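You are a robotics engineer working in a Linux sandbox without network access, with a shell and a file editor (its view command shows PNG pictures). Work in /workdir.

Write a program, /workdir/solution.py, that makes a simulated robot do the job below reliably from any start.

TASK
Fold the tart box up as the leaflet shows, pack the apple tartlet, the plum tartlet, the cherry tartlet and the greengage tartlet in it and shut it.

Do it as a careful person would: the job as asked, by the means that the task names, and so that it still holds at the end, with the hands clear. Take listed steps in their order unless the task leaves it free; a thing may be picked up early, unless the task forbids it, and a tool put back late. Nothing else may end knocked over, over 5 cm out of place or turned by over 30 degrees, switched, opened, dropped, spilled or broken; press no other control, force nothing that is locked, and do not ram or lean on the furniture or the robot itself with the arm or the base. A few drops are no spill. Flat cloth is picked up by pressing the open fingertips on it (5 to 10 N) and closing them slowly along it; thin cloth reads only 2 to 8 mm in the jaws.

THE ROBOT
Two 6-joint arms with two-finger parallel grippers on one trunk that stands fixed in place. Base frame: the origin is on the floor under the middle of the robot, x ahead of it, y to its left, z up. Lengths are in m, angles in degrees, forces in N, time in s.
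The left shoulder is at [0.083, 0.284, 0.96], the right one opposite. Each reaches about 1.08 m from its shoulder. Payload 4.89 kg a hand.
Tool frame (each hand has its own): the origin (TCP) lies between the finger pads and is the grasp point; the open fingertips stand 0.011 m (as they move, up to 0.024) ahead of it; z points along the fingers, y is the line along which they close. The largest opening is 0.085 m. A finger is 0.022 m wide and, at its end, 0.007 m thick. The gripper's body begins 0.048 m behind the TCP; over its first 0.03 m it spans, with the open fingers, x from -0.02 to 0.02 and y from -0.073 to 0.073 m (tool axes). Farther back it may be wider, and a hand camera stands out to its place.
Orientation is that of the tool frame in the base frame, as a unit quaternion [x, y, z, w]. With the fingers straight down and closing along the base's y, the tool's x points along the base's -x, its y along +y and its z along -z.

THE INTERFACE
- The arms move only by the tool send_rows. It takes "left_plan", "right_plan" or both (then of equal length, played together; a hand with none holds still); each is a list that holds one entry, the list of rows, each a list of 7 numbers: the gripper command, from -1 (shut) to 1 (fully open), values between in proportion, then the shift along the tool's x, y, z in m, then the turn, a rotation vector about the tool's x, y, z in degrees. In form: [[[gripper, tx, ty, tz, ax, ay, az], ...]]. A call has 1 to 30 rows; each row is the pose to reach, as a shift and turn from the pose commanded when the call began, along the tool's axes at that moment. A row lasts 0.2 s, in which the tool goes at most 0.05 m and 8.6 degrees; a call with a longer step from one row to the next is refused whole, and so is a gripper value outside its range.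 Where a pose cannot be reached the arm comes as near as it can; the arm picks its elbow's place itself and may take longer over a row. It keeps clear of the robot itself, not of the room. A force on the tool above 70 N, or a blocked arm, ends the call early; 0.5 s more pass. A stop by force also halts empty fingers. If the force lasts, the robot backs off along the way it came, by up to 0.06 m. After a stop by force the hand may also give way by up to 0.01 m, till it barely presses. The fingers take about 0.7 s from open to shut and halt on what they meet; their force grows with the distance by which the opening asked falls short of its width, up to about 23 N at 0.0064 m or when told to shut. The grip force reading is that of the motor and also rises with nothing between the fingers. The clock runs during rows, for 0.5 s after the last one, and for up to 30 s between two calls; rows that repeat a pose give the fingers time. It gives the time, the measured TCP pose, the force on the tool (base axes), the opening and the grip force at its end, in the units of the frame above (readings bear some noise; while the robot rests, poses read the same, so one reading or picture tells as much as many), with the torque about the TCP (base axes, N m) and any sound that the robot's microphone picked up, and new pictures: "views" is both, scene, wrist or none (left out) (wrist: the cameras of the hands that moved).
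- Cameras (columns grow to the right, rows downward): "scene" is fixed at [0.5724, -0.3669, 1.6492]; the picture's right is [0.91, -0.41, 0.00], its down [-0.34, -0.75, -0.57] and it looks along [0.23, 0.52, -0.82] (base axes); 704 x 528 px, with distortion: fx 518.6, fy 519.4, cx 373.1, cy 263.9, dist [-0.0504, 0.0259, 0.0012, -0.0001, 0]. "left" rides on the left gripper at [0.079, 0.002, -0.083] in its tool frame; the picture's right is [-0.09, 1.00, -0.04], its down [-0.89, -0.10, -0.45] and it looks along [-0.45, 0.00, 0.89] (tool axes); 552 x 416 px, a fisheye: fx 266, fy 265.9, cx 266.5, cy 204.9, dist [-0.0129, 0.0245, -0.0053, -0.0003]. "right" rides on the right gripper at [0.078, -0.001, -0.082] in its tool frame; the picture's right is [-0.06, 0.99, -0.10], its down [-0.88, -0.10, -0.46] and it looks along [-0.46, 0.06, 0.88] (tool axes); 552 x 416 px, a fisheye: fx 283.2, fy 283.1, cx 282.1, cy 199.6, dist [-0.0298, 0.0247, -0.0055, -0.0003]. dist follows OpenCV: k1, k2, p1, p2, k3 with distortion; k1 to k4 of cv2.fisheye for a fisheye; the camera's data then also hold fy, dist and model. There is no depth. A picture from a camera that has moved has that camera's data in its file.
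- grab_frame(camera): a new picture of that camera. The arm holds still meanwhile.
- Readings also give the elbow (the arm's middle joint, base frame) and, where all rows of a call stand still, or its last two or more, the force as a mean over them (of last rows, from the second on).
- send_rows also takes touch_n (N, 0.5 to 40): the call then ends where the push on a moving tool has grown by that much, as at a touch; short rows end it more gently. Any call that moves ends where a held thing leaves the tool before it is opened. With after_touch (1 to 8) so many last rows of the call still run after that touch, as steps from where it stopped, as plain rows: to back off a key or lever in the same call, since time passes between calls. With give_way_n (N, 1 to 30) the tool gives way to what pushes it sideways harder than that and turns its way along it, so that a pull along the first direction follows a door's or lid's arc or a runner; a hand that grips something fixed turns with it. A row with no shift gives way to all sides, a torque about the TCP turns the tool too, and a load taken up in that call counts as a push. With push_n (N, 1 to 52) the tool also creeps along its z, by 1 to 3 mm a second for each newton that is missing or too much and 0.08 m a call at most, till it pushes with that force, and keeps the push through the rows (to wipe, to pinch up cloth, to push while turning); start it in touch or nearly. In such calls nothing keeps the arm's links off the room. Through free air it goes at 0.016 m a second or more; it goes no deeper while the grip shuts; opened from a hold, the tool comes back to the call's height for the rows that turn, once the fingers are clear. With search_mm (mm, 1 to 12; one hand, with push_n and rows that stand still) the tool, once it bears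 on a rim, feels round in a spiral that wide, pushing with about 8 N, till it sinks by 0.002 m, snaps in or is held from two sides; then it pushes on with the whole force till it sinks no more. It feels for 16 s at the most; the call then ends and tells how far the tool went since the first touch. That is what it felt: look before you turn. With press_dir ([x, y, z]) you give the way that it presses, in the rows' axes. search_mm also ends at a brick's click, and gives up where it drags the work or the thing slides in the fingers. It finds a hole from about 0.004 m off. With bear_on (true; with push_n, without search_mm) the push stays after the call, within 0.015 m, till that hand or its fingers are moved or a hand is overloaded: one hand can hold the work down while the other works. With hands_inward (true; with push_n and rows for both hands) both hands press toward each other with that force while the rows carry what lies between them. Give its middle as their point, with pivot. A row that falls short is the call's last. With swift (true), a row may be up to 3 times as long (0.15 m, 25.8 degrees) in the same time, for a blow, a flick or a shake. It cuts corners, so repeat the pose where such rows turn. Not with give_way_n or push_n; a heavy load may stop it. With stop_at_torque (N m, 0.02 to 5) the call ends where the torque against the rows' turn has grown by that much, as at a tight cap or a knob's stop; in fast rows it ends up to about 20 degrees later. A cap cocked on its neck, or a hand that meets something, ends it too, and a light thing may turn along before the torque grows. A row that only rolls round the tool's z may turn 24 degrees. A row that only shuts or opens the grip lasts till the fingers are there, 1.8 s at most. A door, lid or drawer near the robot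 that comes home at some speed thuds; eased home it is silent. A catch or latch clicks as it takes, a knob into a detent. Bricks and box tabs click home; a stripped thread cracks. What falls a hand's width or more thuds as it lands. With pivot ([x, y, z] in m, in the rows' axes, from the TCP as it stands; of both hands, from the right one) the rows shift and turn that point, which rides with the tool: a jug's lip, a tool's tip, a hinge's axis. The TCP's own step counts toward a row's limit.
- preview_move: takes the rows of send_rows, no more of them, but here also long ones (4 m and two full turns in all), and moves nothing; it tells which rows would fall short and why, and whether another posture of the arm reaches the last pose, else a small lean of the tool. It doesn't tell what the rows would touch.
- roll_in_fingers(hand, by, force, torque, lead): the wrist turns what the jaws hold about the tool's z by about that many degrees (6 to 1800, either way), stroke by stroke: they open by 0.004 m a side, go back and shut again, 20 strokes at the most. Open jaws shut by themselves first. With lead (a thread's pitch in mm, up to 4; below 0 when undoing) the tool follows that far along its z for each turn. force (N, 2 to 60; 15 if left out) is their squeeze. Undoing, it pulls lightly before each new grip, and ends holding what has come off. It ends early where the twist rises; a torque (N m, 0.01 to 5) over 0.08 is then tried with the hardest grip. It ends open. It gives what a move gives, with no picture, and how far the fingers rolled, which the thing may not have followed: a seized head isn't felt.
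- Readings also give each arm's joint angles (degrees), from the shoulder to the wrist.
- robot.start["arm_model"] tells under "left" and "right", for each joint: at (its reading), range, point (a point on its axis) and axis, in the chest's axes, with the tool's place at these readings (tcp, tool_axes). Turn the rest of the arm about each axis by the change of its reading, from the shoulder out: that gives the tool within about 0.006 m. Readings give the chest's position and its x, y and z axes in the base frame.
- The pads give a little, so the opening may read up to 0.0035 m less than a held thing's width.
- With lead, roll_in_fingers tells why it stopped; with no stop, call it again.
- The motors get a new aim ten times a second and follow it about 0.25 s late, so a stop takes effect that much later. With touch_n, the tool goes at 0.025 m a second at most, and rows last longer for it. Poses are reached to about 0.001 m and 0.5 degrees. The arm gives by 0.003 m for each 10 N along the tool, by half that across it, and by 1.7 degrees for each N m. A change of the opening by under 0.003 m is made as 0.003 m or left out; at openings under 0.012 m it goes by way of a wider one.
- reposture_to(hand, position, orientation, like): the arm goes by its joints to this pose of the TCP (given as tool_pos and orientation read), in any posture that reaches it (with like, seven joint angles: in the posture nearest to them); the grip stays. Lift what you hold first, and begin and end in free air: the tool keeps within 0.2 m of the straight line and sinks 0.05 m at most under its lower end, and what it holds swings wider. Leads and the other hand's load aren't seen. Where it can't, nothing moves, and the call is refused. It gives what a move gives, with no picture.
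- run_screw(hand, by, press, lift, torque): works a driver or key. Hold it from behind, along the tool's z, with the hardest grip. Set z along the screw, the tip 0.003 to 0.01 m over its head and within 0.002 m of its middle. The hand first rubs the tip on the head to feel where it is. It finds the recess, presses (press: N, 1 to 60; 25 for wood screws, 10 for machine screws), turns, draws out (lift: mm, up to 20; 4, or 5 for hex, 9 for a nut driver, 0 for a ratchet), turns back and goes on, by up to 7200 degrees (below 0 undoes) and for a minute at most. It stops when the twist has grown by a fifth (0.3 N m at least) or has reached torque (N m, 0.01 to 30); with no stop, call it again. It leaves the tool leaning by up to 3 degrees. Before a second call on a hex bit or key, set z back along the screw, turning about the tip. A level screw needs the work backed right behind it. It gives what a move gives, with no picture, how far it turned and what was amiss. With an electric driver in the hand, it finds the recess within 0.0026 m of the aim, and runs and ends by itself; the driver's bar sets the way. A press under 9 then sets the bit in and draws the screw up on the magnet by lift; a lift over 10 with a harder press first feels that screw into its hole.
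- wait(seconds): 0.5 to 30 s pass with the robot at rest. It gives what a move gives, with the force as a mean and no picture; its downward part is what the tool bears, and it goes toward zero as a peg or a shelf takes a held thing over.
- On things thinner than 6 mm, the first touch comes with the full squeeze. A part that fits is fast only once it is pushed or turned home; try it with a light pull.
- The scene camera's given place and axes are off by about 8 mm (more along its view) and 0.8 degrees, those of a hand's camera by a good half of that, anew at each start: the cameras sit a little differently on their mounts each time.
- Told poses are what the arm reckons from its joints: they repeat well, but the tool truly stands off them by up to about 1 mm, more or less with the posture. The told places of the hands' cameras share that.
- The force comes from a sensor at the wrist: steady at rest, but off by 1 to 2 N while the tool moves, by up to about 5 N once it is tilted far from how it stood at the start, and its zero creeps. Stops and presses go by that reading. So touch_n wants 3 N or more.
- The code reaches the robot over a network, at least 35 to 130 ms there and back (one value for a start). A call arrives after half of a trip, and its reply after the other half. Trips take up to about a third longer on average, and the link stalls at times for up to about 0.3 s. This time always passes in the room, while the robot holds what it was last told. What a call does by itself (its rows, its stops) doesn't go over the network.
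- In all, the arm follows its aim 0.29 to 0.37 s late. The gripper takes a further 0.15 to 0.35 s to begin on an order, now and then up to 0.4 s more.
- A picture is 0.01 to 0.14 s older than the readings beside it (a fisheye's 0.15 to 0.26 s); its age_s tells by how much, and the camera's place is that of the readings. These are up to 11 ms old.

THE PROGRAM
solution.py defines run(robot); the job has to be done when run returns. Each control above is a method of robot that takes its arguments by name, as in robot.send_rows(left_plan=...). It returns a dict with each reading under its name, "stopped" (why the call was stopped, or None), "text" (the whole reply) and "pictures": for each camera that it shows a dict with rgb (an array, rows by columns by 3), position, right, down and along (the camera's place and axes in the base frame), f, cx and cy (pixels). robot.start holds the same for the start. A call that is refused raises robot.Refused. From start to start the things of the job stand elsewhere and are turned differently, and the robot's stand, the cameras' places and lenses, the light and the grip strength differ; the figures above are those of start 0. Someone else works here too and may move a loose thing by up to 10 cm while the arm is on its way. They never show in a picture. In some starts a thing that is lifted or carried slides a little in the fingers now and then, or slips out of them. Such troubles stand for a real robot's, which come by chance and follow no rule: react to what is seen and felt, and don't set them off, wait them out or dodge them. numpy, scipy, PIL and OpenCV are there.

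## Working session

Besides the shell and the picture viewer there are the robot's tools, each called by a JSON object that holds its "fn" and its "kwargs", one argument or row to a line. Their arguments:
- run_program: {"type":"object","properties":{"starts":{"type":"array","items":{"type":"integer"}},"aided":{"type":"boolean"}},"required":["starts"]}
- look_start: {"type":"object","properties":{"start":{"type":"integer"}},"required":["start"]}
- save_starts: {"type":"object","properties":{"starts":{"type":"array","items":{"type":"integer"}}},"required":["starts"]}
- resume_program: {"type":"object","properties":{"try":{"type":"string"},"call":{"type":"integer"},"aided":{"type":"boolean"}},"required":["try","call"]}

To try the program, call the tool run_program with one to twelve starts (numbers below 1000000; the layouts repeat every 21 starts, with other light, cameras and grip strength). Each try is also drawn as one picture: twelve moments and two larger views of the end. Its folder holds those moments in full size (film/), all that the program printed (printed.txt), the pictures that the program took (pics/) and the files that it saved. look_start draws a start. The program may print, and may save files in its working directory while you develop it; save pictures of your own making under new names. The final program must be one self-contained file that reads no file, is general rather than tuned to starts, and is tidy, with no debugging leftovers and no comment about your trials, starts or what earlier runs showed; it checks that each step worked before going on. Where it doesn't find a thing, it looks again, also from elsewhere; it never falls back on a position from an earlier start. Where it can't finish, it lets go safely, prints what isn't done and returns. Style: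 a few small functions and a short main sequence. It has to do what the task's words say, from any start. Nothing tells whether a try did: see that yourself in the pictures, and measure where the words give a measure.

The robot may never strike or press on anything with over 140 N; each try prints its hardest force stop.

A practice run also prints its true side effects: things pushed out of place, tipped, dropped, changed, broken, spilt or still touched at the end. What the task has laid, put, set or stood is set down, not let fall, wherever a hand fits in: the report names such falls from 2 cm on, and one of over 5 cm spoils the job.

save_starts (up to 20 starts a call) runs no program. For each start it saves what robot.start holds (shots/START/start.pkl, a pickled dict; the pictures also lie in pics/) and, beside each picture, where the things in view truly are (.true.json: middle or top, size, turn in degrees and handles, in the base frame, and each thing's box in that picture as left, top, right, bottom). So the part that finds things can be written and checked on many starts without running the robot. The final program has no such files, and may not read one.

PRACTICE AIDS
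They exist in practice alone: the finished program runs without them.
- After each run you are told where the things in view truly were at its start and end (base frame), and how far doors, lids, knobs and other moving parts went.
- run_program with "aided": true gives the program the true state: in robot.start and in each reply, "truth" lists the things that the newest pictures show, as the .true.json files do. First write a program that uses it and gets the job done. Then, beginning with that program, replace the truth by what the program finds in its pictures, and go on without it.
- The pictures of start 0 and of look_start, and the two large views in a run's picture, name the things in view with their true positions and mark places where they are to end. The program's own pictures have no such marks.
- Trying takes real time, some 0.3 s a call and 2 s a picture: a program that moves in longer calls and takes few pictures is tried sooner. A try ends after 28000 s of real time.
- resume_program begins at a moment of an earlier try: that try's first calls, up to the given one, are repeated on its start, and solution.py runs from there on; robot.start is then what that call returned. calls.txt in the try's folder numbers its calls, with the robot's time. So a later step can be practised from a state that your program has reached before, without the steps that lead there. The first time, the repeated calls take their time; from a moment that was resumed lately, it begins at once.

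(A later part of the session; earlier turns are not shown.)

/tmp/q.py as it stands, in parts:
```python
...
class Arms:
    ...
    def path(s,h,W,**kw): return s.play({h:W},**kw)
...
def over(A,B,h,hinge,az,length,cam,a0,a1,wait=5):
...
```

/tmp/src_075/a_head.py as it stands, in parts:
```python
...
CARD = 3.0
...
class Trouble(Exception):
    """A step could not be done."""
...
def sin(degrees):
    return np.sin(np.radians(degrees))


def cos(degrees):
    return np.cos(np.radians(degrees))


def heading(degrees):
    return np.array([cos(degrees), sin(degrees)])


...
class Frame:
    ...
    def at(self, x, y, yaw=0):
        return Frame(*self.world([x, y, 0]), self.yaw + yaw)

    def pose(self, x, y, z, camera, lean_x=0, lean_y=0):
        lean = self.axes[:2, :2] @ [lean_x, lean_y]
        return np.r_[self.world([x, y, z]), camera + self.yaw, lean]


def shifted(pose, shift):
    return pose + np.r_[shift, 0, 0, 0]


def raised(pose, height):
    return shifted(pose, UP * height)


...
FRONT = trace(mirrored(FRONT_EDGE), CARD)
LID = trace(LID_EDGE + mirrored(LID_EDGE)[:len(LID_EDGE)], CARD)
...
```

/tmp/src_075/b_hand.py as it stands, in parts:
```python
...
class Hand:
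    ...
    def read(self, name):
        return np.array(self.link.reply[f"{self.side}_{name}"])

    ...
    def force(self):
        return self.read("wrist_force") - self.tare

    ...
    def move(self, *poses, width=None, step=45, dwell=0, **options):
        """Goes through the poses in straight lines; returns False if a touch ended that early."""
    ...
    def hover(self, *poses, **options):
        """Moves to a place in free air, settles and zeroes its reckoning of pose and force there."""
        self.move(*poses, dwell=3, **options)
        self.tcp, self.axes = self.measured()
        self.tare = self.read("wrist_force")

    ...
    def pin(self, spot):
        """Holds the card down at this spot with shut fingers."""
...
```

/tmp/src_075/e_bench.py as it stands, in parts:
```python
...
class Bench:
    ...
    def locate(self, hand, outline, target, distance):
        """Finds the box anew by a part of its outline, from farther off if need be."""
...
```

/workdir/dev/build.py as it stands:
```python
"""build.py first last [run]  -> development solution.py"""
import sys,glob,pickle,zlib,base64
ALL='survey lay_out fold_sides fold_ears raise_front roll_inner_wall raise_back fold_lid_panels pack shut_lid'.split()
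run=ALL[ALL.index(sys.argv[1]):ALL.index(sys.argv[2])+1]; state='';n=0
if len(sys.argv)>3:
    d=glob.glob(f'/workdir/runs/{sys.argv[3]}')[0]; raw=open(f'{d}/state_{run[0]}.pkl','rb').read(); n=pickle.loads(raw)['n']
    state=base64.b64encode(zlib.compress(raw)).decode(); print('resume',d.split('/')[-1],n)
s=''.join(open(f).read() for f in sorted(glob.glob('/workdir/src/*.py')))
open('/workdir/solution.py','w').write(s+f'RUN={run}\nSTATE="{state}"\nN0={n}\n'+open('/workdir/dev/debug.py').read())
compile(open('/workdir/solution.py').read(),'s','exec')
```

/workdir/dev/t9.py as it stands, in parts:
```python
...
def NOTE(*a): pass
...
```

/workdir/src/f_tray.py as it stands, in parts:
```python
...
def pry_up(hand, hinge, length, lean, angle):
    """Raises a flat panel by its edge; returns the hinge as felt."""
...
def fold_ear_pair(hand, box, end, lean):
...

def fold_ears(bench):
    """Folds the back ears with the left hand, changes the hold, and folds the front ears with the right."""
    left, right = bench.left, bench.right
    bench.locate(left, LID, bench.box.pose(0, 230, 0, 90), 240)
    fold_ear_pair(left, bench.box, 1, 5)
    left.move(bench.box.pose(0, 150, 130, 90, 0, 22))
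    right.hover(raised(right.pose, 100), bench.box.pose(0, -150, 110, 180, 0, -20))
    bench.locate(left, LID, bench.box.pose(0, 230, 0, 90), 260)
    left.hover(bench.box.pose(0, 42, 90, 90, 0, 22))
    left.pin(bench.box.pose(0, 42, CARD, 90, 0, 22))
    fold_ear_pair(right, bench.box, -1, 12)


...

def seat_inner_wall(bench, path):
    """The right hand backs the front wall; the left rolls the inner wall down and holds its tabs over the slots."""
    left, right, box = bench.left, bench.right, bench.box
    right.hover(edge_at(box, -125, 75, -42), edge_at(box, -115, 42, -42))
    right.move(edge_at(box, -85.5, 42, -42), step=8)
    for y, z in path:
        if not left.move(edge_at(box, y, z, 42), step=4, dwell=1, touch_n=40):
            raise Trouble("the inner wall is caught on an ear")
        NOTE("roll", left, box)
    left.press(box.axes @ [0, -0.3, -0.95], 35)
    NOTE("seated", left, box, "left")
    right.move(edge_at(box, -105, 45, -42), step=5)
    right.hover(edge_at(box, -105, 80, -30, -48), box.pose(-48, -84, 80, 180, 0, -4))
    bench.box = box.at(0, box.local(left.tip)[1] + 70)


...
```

```bash
cd /workdir && for d in runs/078_*; do echo "== $d"; grep -E " raised r| tipped| kept" $d/log.txt | head -3 | sed -E 's/true .* tilt 0//; s/[LR][BFS]E?=[-0-9]+ ?//g' | cut -c1-160; done; for d in runs/075_*; do echo "== $d"; sed -n '/done fold_ears/,/done roll/p' $d/log.txt | grep -E "raised|done raise|FAILED|drawn|tipped|kept" | sed -E 's/true .* tilt 0//; s/[LR][BFS]E?=[-0-9]+ ?//g' | cut -c1-160; done
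```

```text
== runs/078_start22
#98 268s raised r cmd [15.4  0.8 42.1] meas [16.3  1.7 42.8] F [ 2.7 -1.3  1.6] w 24.1  IW=70 WT=13
#103 280s tipped r cmd [ 45.  -61.8  59.2] meas [ 45.  -61.4  59.6] F [-0.6 -1.5  2.3] w 0.0  FW=70 IW=95 WT=13
#107 290s kept l cmd [ -0.  -42.8  51.3] meas [ -0.4 -42.7  51.4] F [ 0.1  0.1 -0.1] w 0.0 
== runs/078_start25
#92 262s raised r cmd [14.9  0.8 41.4] meas [16.2  1.6 43.4] F [ 3.6 -0.2  2.3] w 24.0  IW=74 WT=9
#97 274s tipped r cmd [ 45.  -61.8  59.2] meas [ 44.8 -62.3  60.3] F [-0.6 -1.9  2.7] w 0.0  FW=66 IW=98 WT=11
#101 284s kept l cmd [  0.  -42.8  51.3] meas [ -0.2 -42.6  50.9] F [ 0.2 -1.   0.2] w 0.0 
== runs/078_start26
#104 289s raised r cmd [15.4  0.8 43.3] meas [16.   1.3 43.3] F [3.  0.6 0.8] w 24.0  FW=7 IW=60 
#109 301s tipped r cmd [ 45.  -61.8  59.2] meas [ 44.8 -61.6  62.7] F [-0.1 -0.4  4.7] w 0.0  FW=79 IW=77 WT=18
#113 310s kept l cmd [  0.  -42.8  51.3] meas [ -0.1 -42.7  51.7] F [ 0.2 -0.1  0.3] w 0.0 
== runs/078_start27
#93 265s raised r cmd [14.9  0.8 42.9] meas [15.1  1.6 43.6] F [3.2 0.8 1.7] w 24.0  IW=75 
#98 278s tipped r cmd [ 45.  -61.8  59.2] meas [ 44.8 -62.   60.3] F [ 0.6 -1.4  2.3] w 0.0  FW=67 IW=97 WT=11
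#102 288s kept l cmd [ -0.  -42.8  51.3] meas [ -0.3 -42.6  51.3] F [-0.8 -1.2 -0.2] w 0.0 
== runs/078_start28
#91 262s raised r cmd [15.3  0.8 42.4] meas [15.3  1.3 42.8] F [2.7 0.3 0.3] w 24.0  FW=4 IW=66 WT=15
#96 274s tipped r cmd [ 45.  -61.8  59.2] meas [ 44.7 -61.3  60.1] F [-0.7 -2.3  3.4] w 0.0  FW=74 IW=89 WT=15
#100 284s kept l cmd [ -0.  -42.8  51.3] meas [ -0.1 -43.1  50.8] F [-0.4 -0.5 -0.1] w 0.0 
== runs/078_start30
#93 265s raised r cmd [14.9  0.8 42.1] meas [16.1  1.4 43.1] F [3.5 1.1 1.7] w 24.0  IW=73 
#98 277s tipped r cmd [ 45.  -61.8  59.2] meas [ 44.8 -61.7  60.4] F [ 1.2 -1.3  2.3] w 0.0  FW=66 IW=97 WT=12
#102 287s kept l cmd [ -0.  -42.8  51.3] meas [  0.9 -43.   51.6] F [ 0.4  0.2 -0.5] w 0.0 
== runs/078_start31
#103 277s raised r cmd [15.4  0.8 43.3] meas [16.3  0.9 43.3] F [3.  0.6 1.2] w 24.0  FW=5 IW=60 WT=18
#108 289s tipped r cmd [ 45.  -61.8  59.2] meas [ 45.1 -61.3  61.1] F [-1.6 -0.9  3.2] w 0.0  FW=76 IW=83 WT=18
#112 298s kept l cmd [ -0.  -42.8  51.3] meas [  0.9 -43.2  51.2] F [-0.1 -0.6  0.1] w 0.0 
== runs/078_start32
#117 384s raised r cmd [15.2  0.8 42.2] meas [15.4  1.3 43.7] F [2.3 0.  2.6] w 24.1  IW=74 WT=11
#122 396s tipped r cmd [ 45.  -61.8  59.2] meas [ 44.8 -62.2  59.6] F [ 1.2 -1.   2.2] w 0.0  FW=66 IW=98 WT=13
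#126 407s kept l cmd [  0.  -42.8  51.3] meas [  0.1 -42.2  51.4] F [ 0.5 -0.   0.4] w 0.0 
== runs/078_start33
#85 241s raised r cmd [15.2  0.8 41.7] meas [16.2  1.6 42.1] F [4.  0.4 0.8] w 24.0  IW=70 
#90 253s tipped r cmd [ 45.  -61.8  59.2] meas [ 45.5 -60.9  60.2] F [-2.3  0.   2. ] w 0.0  FW=71 IW=93 WT=13
#94 262s kept l cmd [ -0.  -42.8  51.3] meas [  0.1 -43.2  51.1] F [-0.5 -0.5  0. ] w 0.0 
== runs/078_start35
#96 271s raised r cmd [15.3  0.8 41.2] meas [16.1  1.8 40.9] F [ 2.3 -0.9  0.9] w 24.0  FW=5 IW=66 WT=13
#101 283s tipped r cmd [ 45.  -61.8  59.2] meas [ 43.9 -61.3  60.3] F [-0.2 -0.3  3.2] w 0.0  FW=74 IW=91 WT=12
#105 293s kept l cmd [  0.  -42.8  51.3] meas [ -0.1 -42.8  51.1] F [ 0.1 -0.3  0. ] w 0.0 
== runs/078_start38
#92 261s raised r cmd [15.   0.8 42.7] meas [15.6  1.  42.8] F [2.6 0.4 1.7] w 24.0  IW=72 
#97 273s tipped r cmd [ 45.  -61.8  59.2] meas [ 44.6 -61.3  59.7] F [-0.6 -1.6  2.6] w 0.0  FW=68 IW=96 WT=13
#101 283s kept l cmd [ -0.  -42.8  51.3] meas [  0.  -42.9  51.2] F [ 0.3 -0.  -0.2] w 0.0 
== runs/078_start40
#90 253s raised r cmd [14.7  0.8 41.5] meas [16.7  0.9 42.4] F [3.3 0.8 1.5] w 24.0  IW=68 WT=15
#95 265s tipped r cmd [ 45.  -61.8  59.2] meas [ 46.  -61.8  59.9] F [ 0.7 -0.9  1.5] w 0.0  FW=70 IW=91 WT=15
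#99 274s kept l cmd [ -0.  -42.8  51.3] meas [  0.2 -42.8  51.2] F [ 0.7 -1.  -0.4] w 0.0 
== runs/075_start14
#91 255s raised r cmd [25.8  0.8 36.2] meas [26.9  1.2 37. ] F [ 4.  -0.2  1.6] w 24.0  IW=51 WT=16
#97 273s drawn r cmd [ -0.  -79.2  73.8] meas [  0.6 -81.1  75.6] F [-3.7 -6.5  2.2] w 2.9 
#98 275s drawn r cmd [ -0.  -79.2  72.7] meas [  0.6 -81.1  75.6] F [-3.1 -5.9  5.2] w 2.9 
#102 277s == done raise_front  FW=49 IW=24 
#105 283s tipped r cmd [ 45.  -61.8  60.2] meas [ 45.  -61.3  62.9] F [-1.3 -2.   5.3] w 0.0  FW=90 IW=65 WT=15
== runs/075_start24
#105 309s raised r cmd [25.4  0.8 36.1] meas [25.9  1.2 35.9] F [3.8 0.6 0.3] w 24.1  FW=27 IW=11 WT=12
#111 328s drawn r cmd [ -0.  -79.2  73.8] meas [  1.2 -83.2  74.8] F [-0.8 -8.9 -7. ] w 49.9 
#118 338s drawn r cmd [ -0.  -79.2  43.8] meas [  1.3 -82.8  44.7] F [-0.8 -9.7 -6.5] w 49.9 
#122 340s == done raise_front  FW=65 IW=-67 
#125 346s tipped r cmd [ 45.  -61.8  60.2] meas [ 45.2 -61.4  60.3] F [-0.9  0.3 -0.2] w 0.0  FW=65 IW=-67 
#225 502s FAILED roll_inner_wall Trouble('the tabs do not click home') 
== runs/075_start26
#109 303s raised r cmd [25.5  0.8 35.9] meas [26.2  0.8 35.5] F [ 2.7  0.2 -0.4] w 24.0  FW=27 IW=11 WT=12
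#115 322s drawn r cmd [ -0.  -79.2  73.8] meas [ -0.4 -79.3  72.7] F [ -0.3  -2.9 -10. ] w 2.7 
#120 328s drawn r cmd [ -0.  -79.2  52.3] meas [ -0.1 -79.4  58.5] F [-2.1 -2.2  5.8] w 2.7 
#124 330s == done raise_front  FW=50 IW=9 WT=12
#127 336s tipped r cmd [ 45.  -61.8  60.2] meas [ 44.9 -61.5  63.9] F [-0.9 -1.4  6.5] w 0.0  FW=91 IW=31 WT=37
#229 482s FAILED roll_inner_wall Trouble('the tabs do not click home') 
== runs/075_start3
#106 311s raised r cmd [25.6  0.8 35.4] meas [26.6  1.2 35.9] F [ 2.4 -0.5  1. ] w 24.0  FW=26 IW=12 WT=13
#112 331s drawn r cmd [ -0.  -79.2  73.8] meas [  0.1 -80.   74.2] F [ -2.2  -2.  -10.3] w 3.2 
#116 336s drawn r cmd [ -0.  -79.2  56.2] meas [  0.5 -79.1  62.7] F [-3.5 -2.1  3.3] w 3.2 
#120 339s == done raise_front  FW=49 IW=14 WT=8
#123 345s tipped r cmd [ 45.  -61.8  60.2] meas [ 45.  -61.8  63.9] F [-2.  -2.5  8.9] w 0.0  FW=91 IW=40 WT=33
```

```bash
cd /workdir && cat > /tmp/e.py <<'EOF'
import sys; sys.path.insert(0,'/workdir/dev')
s=open('/workdir/src/f_tray.py').read()
a=s.index('def fold_ears(bench):'); b=s.index('def seat_inner_wall')
new='''def hold_base(bench):
    """The left hand finds the box by its lid and holds it down between the sides."""
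    bench.locate(bench.left, LID, bench.box.pose(0, 230, 0, 90), 260)
    bench.left.hover(bench.box.pose(0, 42, 90, 90, 0, 22))
    bench.left.pin(bench.box.pose(0, 42, CARD, 90, 0, 22))


def fold_ears(bench):
    """Folds the back ears with the left hand, changes the hold, and folds the front ears with the right."""
    left, right = bench.left, bench.right
    bench.locate(left, LID, bench.box.pose(0, 230, 0, 90), 240)
    fold_ear_pair(left, bench.box, 1, 5)
    left.move(bench.box.pose(0, 150, 130, 90, 0, 22))
    right.hover(raised(right.pose, 100), bench.box.pose(0, -150, 110, 180, 0, -20))
    hold_base(bench)
    fold_ear_pair(right, bench.box, -1, 12)


def edge_at(box, y, z, lean, x=0, width=0):
    """The pose that puts the leading edge of the fingertips, leaning along y, at this place."""
    half = width / 2 + 7
    return box.pose(x, y + np.sign(lean) * half * cos(lean), z - half * abs(sin(lean)), 180, 0, lean)


def tip_inner_wall(hand, box):
    """One finger lifts the inner wall and tips it in over the ears; the other stands the front wall up."""
    def under(a, width):
        y, z = [-84, 0] + max(94 - a / 4, 82) * heading(180 - a)
        return edge_at(box, y, z, np.interp(a, [8, 50, 86], [-30, -20, -42]), 45, width)

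    hand.hover(edge_at(box, -198, 90, -20, 45), edge_at(box, -198, 13, -28, 45), width=0)
    hand.move(*(under(a, 0) for a in range(8, 51, 6)), step=10)
    hand.move(under(50, 40), width=40, dwell=4)
    hand.move(*(under(a, 40) for a in range(56, 93, 6)),
              *(edge_at(box, y, z, -42, 45, 40) for y, z in ((-62, 76), (-51, 68), (-50, 63))), step=8, dwell=2)
    NOTE("tipped", hand, box, "right")


def raise_front(bench):
    """The right hand starts the inner wall's crease and raises the front; the left takes the inner wall over."""
    left, right = bench.left, bench.right
    bench.locate(right, FRONT, bench.box.pose(0, -165, 0, 180, 0, -10), 200)
    pry_up(right, bench.box.at(0, -142, -90), 48.5, 0, 80)
    for _ in range(3):
        box = bench.box
        tip_inner_wall(right, box)
        left.hover(raised(left.pose, 80), edge_at(box, -20, 95, 42))
        left.move(edge_at(box, -48, 90, 42))
        left.move(edge_at(box, -48, 56, 42), step=6)
        right.move(shifted(right.pose, box.axes @ [0, -30, 30]), edge_at(box, -125, 85, -42))
        NOTE("kept", left, box, "left")
        if left.force[2] > 0.8:
            return
        left.move(edge_at(box, -20, 60, 42), box.pose(0, 150, 130, 90, 0, 22))
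        hold_base(bench)
    raise Trouble("the inner wall springs back")


'''
s=s[:a]+new+s[b:]
s=s.replace("right.hover(edge_at(box, -125, 75, -42), edge_at(box, -115, 42, -42))","right.hover(edge_at(box, -125, 75, -42), width=0)\n    right.hover(edge_at(box, -115, 42, -42))")
open('/workdir/src/f_tray.py','w').write(s)
EOF
python /tmp/e.py && python dev/build.py raise_front roll_inner_wall 078_start25
```

```text
resume 078_start25 84
```

{"fn": "resume_program", "kwargs": {
  "try": "078_start25",
  "call": 84,
  "aided": true
}}

```text
start 25: the program ran to its end; ended at 332 s after 50 calls; force stops 0; side effects: none; picture: runs/079_start25/film.png
truly, at the start (base frame, m): tart box middle [0.811, 0.059, 0.734], turned -12.0 degrees; apple tartlet middle [0.901, -0.302, 0.754], turned -109.0 degrees; tart box inside top [0.812, 0.061, 0.736], turned -12.0 degrees; plum tartlet middle [0.857, -0.192, 0.754], turned -71.0 degrees; cherry tartlet middle [0.774, -0.299, 0.754], turned 151.0 degrees; greengage tartlet middle [0.766, -0.233, 0.754], turned -67.0 degrees; tart box left back ear middle [0.732, 0.188, 0.734], turned to 0.0 degrees (shut 90.0, open 0.0); tart box left side middle [0.709, 0.081, 0.734], turned to -0.0 degrees (shut 90.0, open 0.0); tart box left lid wing middle [0.766, 0.292, 0.734], turned to 0.0 degrees (shut 90.0, open 0.0); tart box left front ear middle [0.686, -0.026, 0.734], turned to -0.0 degrees (shut 90.0, open 0.0); tart box back wall middle [0.835, 0.166, 0.734], turned to -0.0 degrees (shut 90.0, open 0.0); tart box lid middle [0.857, 0.268, 0.734], turned to 0.0 degrees (shut 90.0, open 0.0)
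truly, at the end (base frame, m): tart box middle [0.674, 0.075, 0.734], turned -4.0 degrees; apple tartlet middle [0.901, -0.302, 0.754], turned -109.0 degrees; tart box inside top [0.674, 0.077, 0.736], turned -4.0 degrees; plum tartlet middle [0.857, -0.192, 0.754], turned -71.0 degrees; cherry tartlet middle [0.774, -0.299, 0.754], turned 151.0 degrees; greengage tartlet middle [0.766, -0.233, 0.754], turned -67.0 degrees; tart box wall top middle [0.668, -0.006, 0.785], turned to 87.3 degrees (shut 90.0, open 0.0); tart box left front ear middle [0.618, -0.002, 0.76], turned to 89.6 degrees (shut 90.0, open 0.0); tart box front wall middle [0.668, -0.009, 0.76], turned to 89.4 degrees (shut 90.0, open 0.0); tart box inner wall middle [0.669, -0.002, 0.76], turned to 91.8 degrees (shut 90.0, open 0.0); tart box left side middle [0.595, 0.081, 0.76], turned to 89.2 degrees (shut 90.0, open 0.0); tart box right side middle [0.753, 0.069, 0.76], turned to 89.2 degrees (shut 90.0, open 0.0); tart box left back ear middle [0.629, 0.161, 0.76], turned to 86.2 degrees (shut 90.0, open 0.0); tart box right back ear middle [0.731, 0.153, 0.76], turned to 86.6 degrees (shut 90.0, open 0.0); tart box back wall middle [0.682, 0.184, 0.734], turned to -0.0 degrees (shut 90.0, open 0.0); tart box lid middle [0.69, 0.289, 0.734], turned to 0.0 degrees (shut 90.0, open 0.0)
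truly, parts that move: tart box left back ear turns from 90 (shut) to 0 (open) degrees: 0 at the start, -34.4 to 147.4 on the way, 86.2 at the end; tart box left side turns from 90 (shut) to 0 (open) degrees: -0 at the start, -1.6 to 148.3 on the way, 89.2 at the end; tart box left lid wing turns from 90 (shut) to 0 (open) degrees: 0 at the start, 0 to 0 on the way, 0 at the end; tart box left front ear turns from 90 (shut) to 0 (open) degrees: -0 at the start, -34.5 to 143.2 on the way, 89.6 at the end; tart box back wall turns from 90 (shut) to 0 (open) degrees: -0 at the start, -0.1 to 0.2 on the way, -0 at the end; tart box lid turns from 90 (shut) to 0 (open) degrees: 0 at the start, -0.1 to 0 on the way, 0 at the end; tart box lid flap turns from 90 (shut) to 0 (open) degrees: 0 at the start, 0 to 0 on the way, 0 at the end; tart box right lid wing turns from 90 (shut) to 0 (open) degrees: 0 at the start, 0 to 0 on the way, 0 at the end
```

```bash
cd /workdir && cat > dev/o.sh <<'EOF'
#!/bin/bash
cd /workdir; for d in $(ls -d runs/* | tail -${1:-1}); do echo $d; sed -E 's/[LR][BFS]E?=[-0-9]+ ?//g; s/ +/ /g' $d/log.txt | cut -c1-200; done; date
EOF
chmod +x dev/o.sh; dev/o.sh
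```

```text
runs/079_start25
#85 245s locate [673.5 82.1 732.6] -4.1 moved [1. 0.9] 0.2 share 1.0 true [ 0.3 1.1 -0.1] -0.2 tilt 0 
#87 251s down r cmd [66.5 -0.8 -2.5] meas [66.9 -0.4 0.4] F [ 0.7 -2.1 7.8] w 24.0 
#90 255s edge r cmd [54.3 -0.8 -2.5] meas [59.5 0.1 0.5] F [13.2 -1.5 9.2] w 24.0 
#91 259s lifted r cmd [51.7 0.8 13.2] meas [57.7 1.4 13. ] F [14.6 0.9 1.1] w 24.0 
#93 263s raised r cmd [18.5 0.8 41. ] meas [19.7 1.4 43.1] F [ 2.8 -1.5 2.5] w 24.0 true [ 0.3 2.4 -0.1] 0.0 tilt 0 IW=71 WT=9
#99 278s tipped r cmd [ 45. -70.1 44.9] meas [ 45.2 -70.4 49.3] F [-2.3 -2.7 9.1] w 41.2 true [ 0.3 2.1 -0.1] 0.1 tilt 0 FW=89 IW=78 WT=9
#104 288s kept l cmd [ 0. -42.8 51.3] meas [ 0.5 -42.5 51.4] F [ 0.4 -1.4 2.3] w 0.0 true [ 0.2 3.3 -0.1] 0.8 tilt 0 FW=90 IW=97 WT=10
#105 288s == done raise_front true [ 0.3 3.3 -0.1] 0.6 tilt 0 FW=90 IW=97 WT=10
#109 295s roll l cmd [ 0. -47.8 35.3] meas [ 0.1 -47.4 36. ] F [ 0.8 -0.2 2.8] w 0.0 
#110 297s roll l cmd [ -0. -53.8 23.3] meas [ 0.2 -53.3 24.3] F [0.8 1.5 4.6] w 0.0 
#111 299s roll l cmd [ -0. -62.8 14.3] meas [ 0.6 -61.5 15.6] F [0.1 3.7 5. ] w 0.0 
#112 300s roll l cmd [ -0. -70.8 9.3] meas [ 0.9 -69.2 10.1] F [0.8 3.8 3.5] w 0.0 
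#113 302s roll l cmd [ -0. -78.8 5.3] meas [ 0.9 -76.3 6.5] F [1.5 7.2 4.5] w 0.0 
#117 306s seated l cmd [ -0. -82.8 -7.3] meas [ 0.8 -76.8 5.9] F [-6.3 14.8 31.3] w 0.0 true [ 1.5 -4.5 -0.1] 0.1 tilt 0 FW=90 IW=120 WT=60
#120 310s pinned l cmd [ 0. -72.9 -7.3] meas [ 2. -70. 5.9] F [-3.6 6.1 32.5] w 0.0 true [ 2.8 2.2 -0.1] 0.1 tilt 0 FW=90 IW=119 WT=60
#124 316s latch r cmd [-48. -79. 45.9] meas [-48.2 -78. 55. ] F [-5. -0.5 19. ] w 0.0 
#125 317s > ['heard: click, click']
#126 319s latch r cmd [-48. -79. 36.2] meas [-48.1 -77.8 54.7] F [-10. -4.1 39.2] w 0.0 
#129 323s latch r cmd [-48. -79. 27.6] meas [-47.8 -77.5 54. ] F [-11.6 -6.7 55.4] w 0.0 
#134 331s == done roll_inner_wall true [ 1. 2.9 -0.1] -0.1 tilt 0 FW=89 IW=92 WT=87
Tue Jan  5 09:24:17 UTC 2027
```

```bash
cd /workdir && python dev/build.py survey shut_lid && rm -rf /tmp/src_080 && cp -r src /tmp/src_080
```

```text
(no output)
```

{"fn": "run_program", "kwargs": {
  "starts": [26,22,25,27,28,30,31,32,33,35,38,40],
  "aided": true
}}

```text
start 26: the program ran to its end; ended at 1119 s after 531 calls; force stops 0; side effects: none; picture: runs/080_start26/film.png
truly, at the start (base frame, m): tart box middle [0.812, 0.378, 0.737], turned 23.0 degrees; apple tartlet middle [0.953, 0.02, 0.757], turned 134.0 degrees; tart box inside top [0.812, 0.38, 0.738], turned 23.0 degrees; plum tartlet middle [1.022, 0.0, 0.757], turned -158.0 degrees; cherry tartlet middle [0.903, -0.041, 0.757], turned -2.0 degrees; greengage tartlet middle [0.955, -0.125, 0.757], turned 21.0 degrees; tart box left side middle [0.716, 0.338, 0.737], turned to -0.0 degrees (shut 90.0, open 0.0); tart box left back ear middle [0.674, 0.439, 0.737], turned to 0.0 degrees (shut 90.0, open 0.0); tart box left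 front ear middle [0.759, 0.237, 0.737], turned to -0.0 degrees (shut 90.0, open 0.0); tart box left lid wing middle [0.641, 0.542, 0.737], turned to 0.0 degrees (shut 90.0, open 0.0); tart box back wall middle [0.77, 0.48, 0.737], turned to -0.0 degrees (shut 90.0, open 0.0); tart box front wall middle [0.855, 0.277, 0.737], turned to -0.0 degrees (shut 90.0, open 0.0); tart box lid middle [0.729, 0.576, 0.737], turned to -0.0 degrees (shut 90.0, open 0.0); tart box wall top middle [0.866, 0.251, 0.737], turned to -0.0 degrees (shut 90.0, open 0.0); tart box inner wall middle [0.877, 0.224, 0.737], turned to -0.0 degrees (shut 90.0, open 0.0); tart box right side middle [0.909, 0.419, 0.737], turned to -0.0 degrees (shut 90.0, open 0.0)
truly, at the end (base frame, m): tart box middle [0.828, 0.173, 0.737], turned 6.0 degrees; tart box inside top [0.827, 0.174, 0.738], turned 6.0 degrees; tart box lid middle [0.827, 0.18, 0.788], turned to 91.9 degrees (shut 90.0, open 0.0); tart box wall top middle [0.836, 0.092, 0.788], turned to 91.0 degrees (shut 90.0, open 0.0); tart box lid flap middle [0.835, 0.1, 0.768], turned to 87.7 degrees (shut 90.0, open 0.0); tart box right lid wing middle [0.902, 0.184, 0.769], turned to 87.9 degrees (shut 90.0, open 0.0); tart box inner wall middle [0.835, 0.096, 0.762], turned to 88.2 degrees (shut 90.0, open 0.0); tart box front wall middle [0.836, 0.089, 0.762], turned to 89.4 degrees (shut 90.0, open 0.0); tart box right side middle [0.906, 0.18, 0.762], turned to 89.5 degrees (shut 90.0, open 0.0); tart box left lid wing middle [0.753, 0.169, 0.769], turned to 89.2 degrees (shut 90.0, open 0.0); tart box left front ear middle [0.786, 0.087, 0.762], turned to 89.6 degrees (shut 90.0, open 0.0); tart box left side middle [0.749, 0.165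, 0.762], turned to 89.5 degrees (shut 90.0, open 0.0); tart box back wall middle [0.819, 0.257, 0.762], turned to 87.5 degrees (shut 90.0, open 0.0); tart box left back ear middle [0.769, 0.248, 0.762], turned to 89.4 degrees (shut 90.0, open 0.0); pastry board middle [0.958, -0.037, 0.741], turned -40.0 degrees; leaflet middle [1.134, 0.535, 0.868], turned -83.0 degrees
truly, parts that move: tart box left side turns from 90 (shut) to 0 (open) degrees: -0 at the start, -1.2 to 148 on the way, 89.5 at the end; tart box left back ear turns from 90 (shut) to 0 (open) degrees: 0 at the start, -32.8 to 145.7 on the way, 89.4 at the end; tart box left front ear turns from 90 (shut) to 0 (open) degrees: -0 at the start, -32.9 to 141.5 on the way, 89.6 at the end; tart box left lid wing turns from 90 (shut) to 0 (open) degrees: 0 at the start, -1.3 to 152.2 on the way, 89.2 at the end; tart box back wall turns from 90 (shut) to 0 (open) degrees: -0 at the start, -0.1 to 90.5 on the way, 87.5 at the end; tart box front wall turns from 90 (shut) to 0 (open) degrees: -0 at the start, -0 to 90.7 on the way, 89.4 at the end; tart box lid turns from 90 (shut) to 0 (open) degrees: -0 at the start, -0.6 to 92.5 on the way, 91.9 at the end; tart box wall top turns from 90 (shut) to 0 (open) degrees: -0 at the start, -0 to 92.4 on the way, 91 at the end

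start 22: the program ran to its end; ended at 849 s after 391 calls; force stops 0; side effects: none; picture: runs/080_start22/film.png
truly, at the start (base frame, m): tart box middle [0.801, 0.138, 0.748], turned -11.0 degrees; apple tartlet middle [0.872, -0.252, 0.768], turned -177.0 degrees; tart box inside top [0.801, 0.139, 0.75], turned -11.0 degrees; plum tartlet middle [0.765, -0.242, 0.768], turned 140.0 degrees; cherry tartlet middle [0.813, -0.329, 0.768], turned 28.0 degrees; greengage tartlet middle [0.815, -0.16, 0.768], turned -129.0 degrees; tart box left side middle [0.698, 0.157, 0.748], turned to -0.0 degrees (shut 90.0, open 0.0); tart box left front ear middle [0.677, 0.049, 0.748], turned to -0.0 degrees (shut 90.0, open 0.0); tart box left back ear middle [0.719, 0.265, 0.748], turned to 0.0 degrees (shut 90.0, open 0.0); tart box front wall middle [0.78, 0.03, 0.748], turned to -0.0 degrees (shut 90.0, open 0.0); tart box wall top middle [0.775, 0.001, 0.748], turned to -0.0 degrees (shut 90.0, open 0.0); pastry board middle [0.817, -0.24, 0.753], turned -43.0 degrees; tart box back wall middle [0.821, 0.245, 0.748], turned to -0.0 degrees (shut 90.0, open 0.0); tart box inner wall middle [0.769, -0.027, 0.748], turned to -0.0 degrees (shut 90.0, open 0.0); tart box left lid wing middle [0.749, 0.369, 0.748], turned to 0.0 degrees (shut 90.0, open 0.0); tart box lid middle [0.841, 0.348, 0.748], turned to 0.0 degrees (shut 90.0, open 0.0)
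truly, at the end (base frame, m): tart box middle [0.7, 0.129, 0.748], turned 1.0 degrees; tart box inside top [0.7, 0.131, 0.75], turned 1.0 degrees; tart box lid middle [0.7, 0.136, 0.796], turned to 94.7 degrees (shut 90.0, open 0.0); tart box wall top middle [0.702, 0.048, 0.799], turned to 92.6 degrees (shut 90.0, open 0.0); tart box inner wall middle [0.702, 0.052, 0.774], turned to 86.6 degrees (shut 90.0, open 0.0); tart box right lid wing middle [0.775, 0.136, 0.776], turned to 88.0 degrees (shut 90.0, open 0.0); tart box lid flap middle [0.702, 0.057, 0.772], turned to 85.0 degrees (shut 90.0, open 0.0); tart box front wall middle [0.702, 0.045, 0.774], turned to 89.5 degrees (shut 90.0, open 0.0); tart box right side middle [0.779, 0.131, 0.774], turned to 89.7 degrees (shut 90.0, open 0.0); tart box left front ear middle [0.652, 0.047, 0.774], turned to 89.6 degrees (shut 90.0, open 0.0); tart box left lid wing middle [0.625, 0.132, 0.776], turned to 88.5 degrees (shut 90.0, open 0.0); tart box left side middle [0.621, 0.128, 0.774], turned to 89.7 degrees (shut 90.0, open 0.0); tart box back wall middle [0.698, 0.214, 0.774], turned to 87.7 degrees (shut 90.0, open 0.0); tart box left back ear middle [0.648, 0.209, 0.774], turned to 89.5 degrees (shut 90.0, open 0.0); leaflet middle [1.08, 0.116, 0.879], turned -83.0 degrees; pastry board middle [0.817, -0.24, 0.753], turned -43.0 degrees
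truly, parts that move: tart box left side turns from 90 (shut) to 0 (open) degrees: -0 at the start, -0 to 147.6 on the way, 89.7 at the end; tart box left front ear turns from 90 (shut) to 0 (open) degrees: -0 at the start, -31.1 to 145.2 on the way, 89.6 at the end; tart box left back ear turns from 90 (shut) to 0 (open) degrees: 0 at the start, -31 to 144.3 on the way, 89.5 at the end; tart box front wall turns from 90 (shut) to 0 (open) degrees: -0 at the start, -0 to 90.5 on the way, 89.5 at the end; tart box wall top turns from 90 (shut) to 0 (open) degrees: -0 at the start, -0 to 94 on the way, 92.6 at the end; tart box back wall turns from 90 (shut) to 0 (open) degrees: -0 at the start, -0.3 to 90.5 on the way, 87.7 at the end; tart box inner wall turns from 90 (shut) to 0 (open) degrees: -0 at the start, -0 to 130.9 on the way, 86.6 at the end; tart box left lid wing turns from 90 (shut) to 0 (open) degrees: 0 at the start, 0 to 151.2 on the way, 88.5 at the end

start 25: the program ran to its end; ended at 876 s after 393 calls; force stops 0; side effects: none; picture: runs/080_start25/film.png
truly, at the start (base frame, m): tart box middle [0.811, 0.059, 0.734], turned -12.0 degrees; apple tartlet middle [0.901, -0.302, 0.754], turned -109.0 degrees; tart box inside top [0.812, 0.061, 0.736], turned -12.0 degrees; plum tartlet middle [0.857, -0.192, 0.754], turned -71.0 degrees; cherry tartlet middle [0.774, -0.299, 0.754], turned 151.0 degrees; greengage tartlet middle [0.766, -0.233, 0.754], turned -67.0 degrees; tart box left back ear middle [0.732, 0.188, 0.734], turned to 0.0 degrees (shut 90.0, open 0.0); tart box left side middle [0.709, 0.081, 0.734], turned to -0.0 degrees (shut 90.0, open 0.0); tart box left lid wing middle [0.766, 0.292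, 0.734], turned to 0.0 degrees (shut 90.0, open 0.0); tart box left front ear middle [0.686, -0.026, 0.734], turned to -0.0 degrees (shut 90.0, open 0.0); tart box back wall middle [0.835, 0.166, 0.734], turned to -0.0 degrees (shut 90.0, open 0.0); tart box lid middle [0.857, 0.268, 0.734], turned to 0.0 degrees (shut 90.0, open 0.0)
truly, at the end (base frame, m): tart box middle [0.732, 0.067, 0.734], turned -1.0 degrees; tart box inside top [0.732, 0.068, 0.736], turned -1.0 degrees; tart box lid middle [0.732, 0.074, 0.782], turned to 94.7 degrees (shut 90.0, open 0.0); tart box wall top middle [0.731, -0.014, 0.785], turned to 92.5 degrees (shut 90.0, open 0.0); tart box inner wall middle [0.731, -0.01, 0.76], turned to 86.7 degrees (shut 90.0, open 0.0); tart box right lid wing middle [0.807, 0.07, 0.762], turned to 88.3 degrees (shut 90.0, open 0.0); tart box lid flap middle [0.731, -0.006, 0.758], turned to 85.0 degrees (shut 90.0, open 0.0); tart box front wall middle [0.731, -0.018, 0.76], turned to 89.5 degrees (shut 90.0, open 0.0); tart box right side middle [0.811, 0.066, 0.76], turned to 89.7 degrees (shut 90.0, open 0.0); tart box left front ear middle [0.681, -0.014, 0.76], turned to 89.6 degrees (shut 90.0, open 0.0); tart box left lid wing middle [0.657, 0.072, 0.762], turned to 89.0 degrees (shut 90.0, open 0.0); tart box left side middle [0.653, 0.068, 0.76], turned to 89.7 degrees (shut 90.0, open 0.0); tart box right back ear middle [0.784, 0.147, 0.76], turned to 89.5 degrees (shut 90.0, open 0.0); tart box back wall middle [0.733, 0.152, 0.76], turned to 87.7 degrees (shut 90.0, open 0.0); tart box left back ear middle [0.683, 0.148, 0.76], turned to 89.5 degrees (shut 90.0, open 0.0); pastry board middle [0.835, -0.253, 0.738], turned 97.0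 degrees
truly, parts that move: tart box left back ear turns from 90 (shut) to 0 (open) degrees: 0 at the start, -38.7 to 146.4 on the way, 89.5 at the end; tart box left side turns from 90 (shut) to 0 (open) degrees: -0 at the start, -1.6 to 149.3 on the way, 89.7 at the end; tart box left lid wing turns from 90 (shut) to 0 (open) degrees: 0 at the start, 0 to 151.6 on the way, 89 at the end; tart box left front ear turns from 90 (shut) to 0 (open) degrees: -0 at the start, -38.7 to 144.2 on the way, 89.6 at the end; tart box back wall turns from 90 (shut) to 0 (open) degrees: -0 at the start, -0.1 to 90.5 on the way, 87.7 at the end; tart box lid turns from 90 (shut) to 0 (open) degrees: 0 at the start, -0.5 to 94.7 on the way, 94.7 at the end; tart box lid flap turns from 90 (shut) to 0 (open) degrees: 0 at the start, 0 to 117.6 on the way, 85 at the end; tart box right lid wing turns from 90 (shut) to 0 (open) degrees: 0 at the start, 0 to 150.4 on the way, 88.3 at the end

start 27: the program ran to its end; ended at 866 s after 384 calls; force stops 0; side effects: none; picture: runs/080_start27/film.png
truly, at the start (base frame, m): tart box middle [0.814, 0.111, 0.737], turned 0.0 degrees; apple tartlet middle [0.748, -0.185, 0.758], turned 106.0 degrees; tart box inside top [0.814, 0.113, 0.739], turned 0.0 degrees; plum tartlet middle [0.852, -0.193, 0.758], turned -134.0 degrees; cherry tartlet middle [0.84, -0.28, 0.758], turned 82.0 degrees; greengage tartlet middle [0.753, -0.28, 0.758], turned -70.0 degrees; tart box left back ear middle [0.71, 0.221, 0.737], turned to 0.0 degrees (shut 90.0, open 0.0); tart box left side middle [0.709, 0.111, 0.737], turned to -0.0 degrees (shut 90.0, open 0.0); tart box left lid wing middle [0.721, 0.329, 0.737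], turned to 0.0 degrees (shut 90.0, open 0.0); tart box left front ear middle [0.708, 0.001, 0.737], turned to -0.0 degrees (shut 90.0, open 0.0); tart box back wall middle [0.814, 0.221, 0.737], turned to -0.0 degrees (shut 90.0, open 0.0); tart box lid middle [0.815, 0.325, 0.737], turned to 0.0 degrees (shut 90.0, open 0.0); tart box front wall middle [0.813, 0.001, 0.737], turned to -0.0 degrees (shut 90.0, open 0.0); tart box wall top middle [0.813, -0.028, 0.737], turned to -0.0 degrees (shut 90.0, open 0.0); pastry board middle [0.805, -0.246, 0.741], turned 6.0 degrees
truly, at the end (base frame, m): tart box middle [0.786, 0.033, 0.737], turned 2.0 degrees; tart box inside top [0.786, 0.034, 0.739], turned 2.0 degrees; tart box lid middle [0.786, 0.04, 0.788], turned to 92.6 degrees (shut 90.0, open 0.0); tart box wall top middle [0.788, -0.048, 0.788], turned to 91.2 degrees (shut 90.0, open 0.0); tart box lid flap middle [0.788, -0.04, 0.767], turned to 87.0 degrees (shut 90.0, open 0.0); tart box right lid wing middle [0.861, 0.039, 0.768], turned to 88.3 degrees (shut 90.0, open 0.0); tart box inner wall middle [0.788, -0.044, 0.763], turned to 88.0 degrees (shut 90.0, open 0.0); tart box front wall middle [0.789, -0.052, 0.763], turned to 89.4 degrees (shut 90.0, open 0.0); tart box right side middle [0.865, 0.035, 0.763], turned to 89.6 degrees (shut 90.0, open 0.0); tart box left lid wing middle [0.711, 0.034, 0.768], turned to 89.4 degrees (shut 90.0, open 0.0); tart box left front ear middle [0.739, -0.05, 0.763], turned to 89.6 degrees (shut 90.0, open 0.0); tart box left side middle [0.707, 0.03, 0.763], turned to 89.6 degrees (shut 90.0, open 0.0); tart box right back ear middle [0.834, 0.115, 0.763], turned to 89.4 degrees (shut 90.0, open 0.0);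 tart box back wall middle [0.783, 0.118, 0.763], turned to 87.5 degrees (shut 90.0, open 0.0); tart box left back ear middle [0.733, 0.112, 0.763], turned to 89.4 degrees (shut 90.0, open 0.0); pastry board middle [0.805, -0.246, 0.741], turned 6.0 degrees
truly, parts that move: tart box left back ear turns from 90 (shut) to 0 (open) degrees: 0 at the start, -29.7 to 146.5 on the way, 89.4 at the end; tart box left side turns from 90 (shut) to 0 (open) degrees: -0 at the start, -1.4 to 147.3 on the way, 89.6 at the end; tart box left lid wing turns from 90 (shut) to 0 (open) degrees: 0 at the start, 0 to 152.5 on the way, 89.4 at the end; tart box left front ear turns from 90 (shut) to 0 (open) degrees: -0 at the start, -29.8 to 144.6 on the way, 89.6 at the end; tart box back wall turns from 90 (shut) to 0 (open) degrees: -0 at the start, -0.1 to 90.5 on the way, 87.5 at the end; tart box lid turns from 90 (shut) to 0 (open) degrees: 0 at the start, -0.5 to 92.6 on the way, 92.6 at the end; tart box front wall turns from 90 (shut) to 0 (open) degrees: -0 at the start, -0 to 90.5 on the way, 89.4 at the end; tart box wall top turns from 90 (shut) to 0 (open) degrees: -0 at the start, -0 to 92.7 on the way, 91.2 at the end

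start 28: the program ran to its end; ended at 873 s after 376 calls; force stops 0; side effects: none; picture: runs/080_start28/film.png
truly, at the start (base frame, m): tart box middle [0.757, 0.135, 0.75], turned 30.0 degrees; apple tartlet middle [0.98, -0.234, 0.771], turned 63.0 degrees; tart box inside top [0.756, 0.137, 0.751], turned 30.0 degrees; plum tartlet middle [0.997, -0.338, 0.771], turned 178.0 degrees; cherry tartlet middle [0.879, -0.252, 0.771], turned 62.0 degrees; greengage tartlet middle [0.879, -0.333, 0.771], turned -138.0 degrees; tart box back wall middle [0.703, 0.231, 0.75], turned to -0.0 degrees (shut 90.0, open 0.0); tart box left back ear middle [0.612, 0.179, 0.75], turned to 0.0 degrees (shut 90.0, open 0.0); tart box left side middle [0.666, 0.084, 0.75], turned to -0.0 degrees (shut 90.0, open 0.0); tart box lid middle [0.651, 0.322, 0.75], turned to -0.0 degrees (shut 90.0, open 0.0); tart box right back ear middle [0.794, 0.282, 0.75], turned to 0.0 degrees (shut 90.0, open 0.0); tart box left lid wing middle [0.568, 0.278, 0.75], turned to 0.0 degrees (shut 90.0, open 0.0); tart box right side middle [0.848, 0.187, 0.75], turned to -0.0 degrees (shut 90.0, open 0.0); tart box right lid wing middle [0.731, 0.371, 0.75], turned to 0.0 degrees (shut 90.0, open 0.0); tart box front wall middle [0.811, 0.04, 0.75], turned to -0.0 degrees (shut 90.0, open 0.0); tart box left front ear middle [0.72, -0.012, 0.75], turned to -0.0 degrees (shut 90.0, open 0.0)
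truly, at the end (base frame, m): tart box middle [0.728, 0.083, 0.75], turned 1.0 degrees; tart box inside top [0.728, 0.084, 0.751], turned 1.0 degrees; tart box lid middle [0.728, 0.09, 0.797], turned to 94.7 degrees (shut 90.0, open 0.0); tart box wall top middle [0.729, 0.002, 0.8], turned to 92.4 degrees (shut 90.0, open 0.0); tart box inner wall middle [0.729, 0.006, 0.775], turned to 86.8 degrees (shut 90.0, open 0.0); tart box lid flap middle [0.729, 0.01, 0.773], turned to 85.0 degrees (shut 90.0, open 0.0); tart box right lid wing middle [0.803, 0.088, 0.777], turned to 88.2 degrees (shut 90.0, open 0.0); tart box front wall middle [0.729, -0.002, 0.775], turned to 89.5 degrees (shut 90.0, open 0.0); tart box right side middle [0.808, 0.083, 0.775], turned to 89.7 degrees (shut 90.0, open 0.0); tart box left front ear middle [0.679, 0.001, 0.775], turned to 89.6 degrees (shut 90.0, open 0.0); tart box left lid wing middle [0.654, 0.087, 0.777], turned to 89.3 degrees (shut 90.0, open 0.0); tart box left side middle [0.649, 0.082, 0.775], turned to 89.7 degrees (shut 90.0, open 0.0); tart box right back ear middle [0.778, 0.164, 0.775], turned to 89.5 degrees (shut 90.0, open 0.0); tart box back wall middle [0.728, 0.168, 0.775], turned to 87.7 degrees (shut 90.0, open 0.0); tart box left back ear middle [0.677, 0.163, 0.775], turned to 89.5 degrees (shut 90.0, open 0.0); pastry board middle [0.95, -0.284, 0.754], turned 94.0 degrees
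truly, parts that move: tart box back wall turns from 90 (shut) to 0 (open) degrees: -0 at the start, -0.2 to 90.5 on the way, 87.7 at the end; tart box left back ear turns from 90 (shut) to 0 (open) degrees: 0 at the start, -40.3 to 147 on the way, 89.5 at the end; tart box left side turns from 90 (shut) to 0 (open) degrees: -0 at the start, -0.4 to 149.7 on the way, 89.7 at the end; tart box lid turns from 90 (shut) to 0 (open) degrees: -0 at the start, -0.4 to 94.7 on the way, 94.7 at the end; tart box right back ear turns from 90 (shut) to 0 (open) degrees: 0 at the start, -27.8 to 147.4 on the way, 89.5 at the end; tart box left lid wing turns from 90 (shut) to 0 (open) degrees: 0 at the start, 0 to 152.1 on the way, 89.3 at the end; tart box right side turns from 90 (shut) to 0 (open) degrees: -0 at the start, -0 to 146.2 on the way, 89.7 at the end; tart box right lid wing turns from 90 (shut) to 0 (open) degrees: 0 at the start, 0 to 150.5 on the way, 88.2 at the end

start 30: the program ran to its end; ended at 854 s after 376 calls; force stops 0; side effects: none; picture: runs/080_start30/film.png
truly, at the start (base frame, m): tart box middle [0.763, 0.236, 0.732], turned -26.0 degrees; apple tartlet middle [0.897, -0.068, 0.753], turned 58.0 degrees; tart box inside top [0.764, 0.237, 0.734], turned -26.0 degrees; plum tartlet middle [0.822, -0.16, 0.753], turned 54.0 degrees; cherry tartlet middle [0.864, -0.228, 0.753], turned -172.0 degrees; greengage tartlet middle [0.938, -0.139, 0.753], turned -103.0 degrees; tart box left front ear middle [0.621, 0.182, 0.732], turned to -0.0 degrees (shut 90.0, open 0.0); tart box left side middle [0.669, 0.281, 0.732], turned to -0.0 degrees (shut 90.0, open 0.0); tart box front wall middle [0.716, 0.137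, 0.732], turned to -0.0 degrees (shut 90.0, open 0.0); tart box wall top middle [0.703, 0.111, 0.732], turned to -0.0 degrees (shut 90.0, open 0.0); tart box inner wall middle [0.691, 0.085, 0.732], turned to 0.0 degrees (shut 90.0, open 0.0); tart box left back ear middle [0.716, 0.379, 0.732], turned to 0.0 degrees (shut 90.0, open 0.0); tart box back wall middle [0.811, 0.335, 0.732], turned to -0.0 degrees (shut 90.0, open 0.0); pastry board middle [0.882, -0.139, 0.737], turned -42.0 degrees; tart box right front ear middle [0.81, 0.091, 0.732], turned to -0.0 degrees (shut 90.0, open 0.0); tart box right side middle [0.857, 0.191, 0.732], turned to -0.0 degrees (shut 90.0, open 0.0)
truly, at the end (base frame, m): tart box middle [0.749, 0.107, 0.732], turned 2.0 degrees; tart box inside top [0.749, 0.109, 0.734], turned 2.0 degrees; tart box lid middle [0.749, 0.113, 0.78], turned to 93.2 degrees (shut 90.0, open 0.0); tart box wall top middle [0.752, 0.026, 0.783], turned to 92.4 degrees (shut 90.0, open 0.0); tart box inner wall middle [0.752, 0.03, 0.758], turned to 86.8 degrees (shut 90.0, open 0.0); tart box right lid wing middle [0.824, 0.113, 0.76], turned to 88.7 degrees (shut 90.0, open 0.0); tart box lid flap middle [0.751, 0.034, 0.756], turned to 86.9 degrees (shut 90.0, open 0.0); tart box front wall middle [0.752, 0.023, 0.758], turned to 89.5 degrees (shut 90.0, open 0.0); tart box right side middle [0.828, 0.11, 0.758], turned to 89.7 degrees (shut 90.0, open 0.0); tart box left front ear middle [0.702, 0.024, 0.758], turned to 89.6 degrees (shut 90.0, open 0.0); tart box left lid wing middle [0.674, 0.108, 0.76], turned to 89.1 degrees (shut 90.0, open 0.0); tart box left side middle [0.67, 0.104, 0.758], turned to 89.5 degrees (shut 90.0, open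 0.0); tart box back wall middle [0.746, 0.191, 0.758], turned to 89.2 degrees (shut 90.0, open 0.0); tart box left back ear middle [0.695, 0.186, 0.758], turned to 89.6 degrees (shut 90.0, open 0.0); pastry board middle [0.882, -0.139, 0.737], turned -42.0 degrees
truly, parts that move: tart box left front ear turns from 90 (shut) to 0 (open) degrees: -0 at the start, -38.7 to 146.1 on the way, 89.6 at the end; tart box left side turns from 90 (shut) to 0 (open) degrees: -0 at the start, -0.1 to 149.3 on the way, 89.5 at the end; tart box front wall turns from 90 (shut) to 0 (open) degrees: -0 at the start, -0 to 90.6 on the way, 89.5 at the end; tart box wall top turns from 90 (shut) to 0 (open) degrees: -0 at the start, -0 to 93.7 on the way, 92.4 at the end; tart box inner wall turns from 90 (shut) to 0 (open) degrees: 0 at the start, 0 to 125.3 on the way, 86.8 at the end; tart box left back ear turns from 90 (shut) to 0 (open) degrees: 0 at the start, -38.6 to 148 on the way, 89.6 at the end; tart box back wall turns from 90 (shut) to 0 (open) degrees: -0 at the start, -0.1 to 90.5 on the way, 89.2 at the end; tart box right front ear turns from 90 (shut) to 0 (open) degrees: -0 at the start, -27.9 to 144.6 on the way, 89.6 at the end

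start 31: the program ran to its end; ended at 859 s after 395 calls; force stops 0; side effects: none; picture: runs/080_start31/film.png
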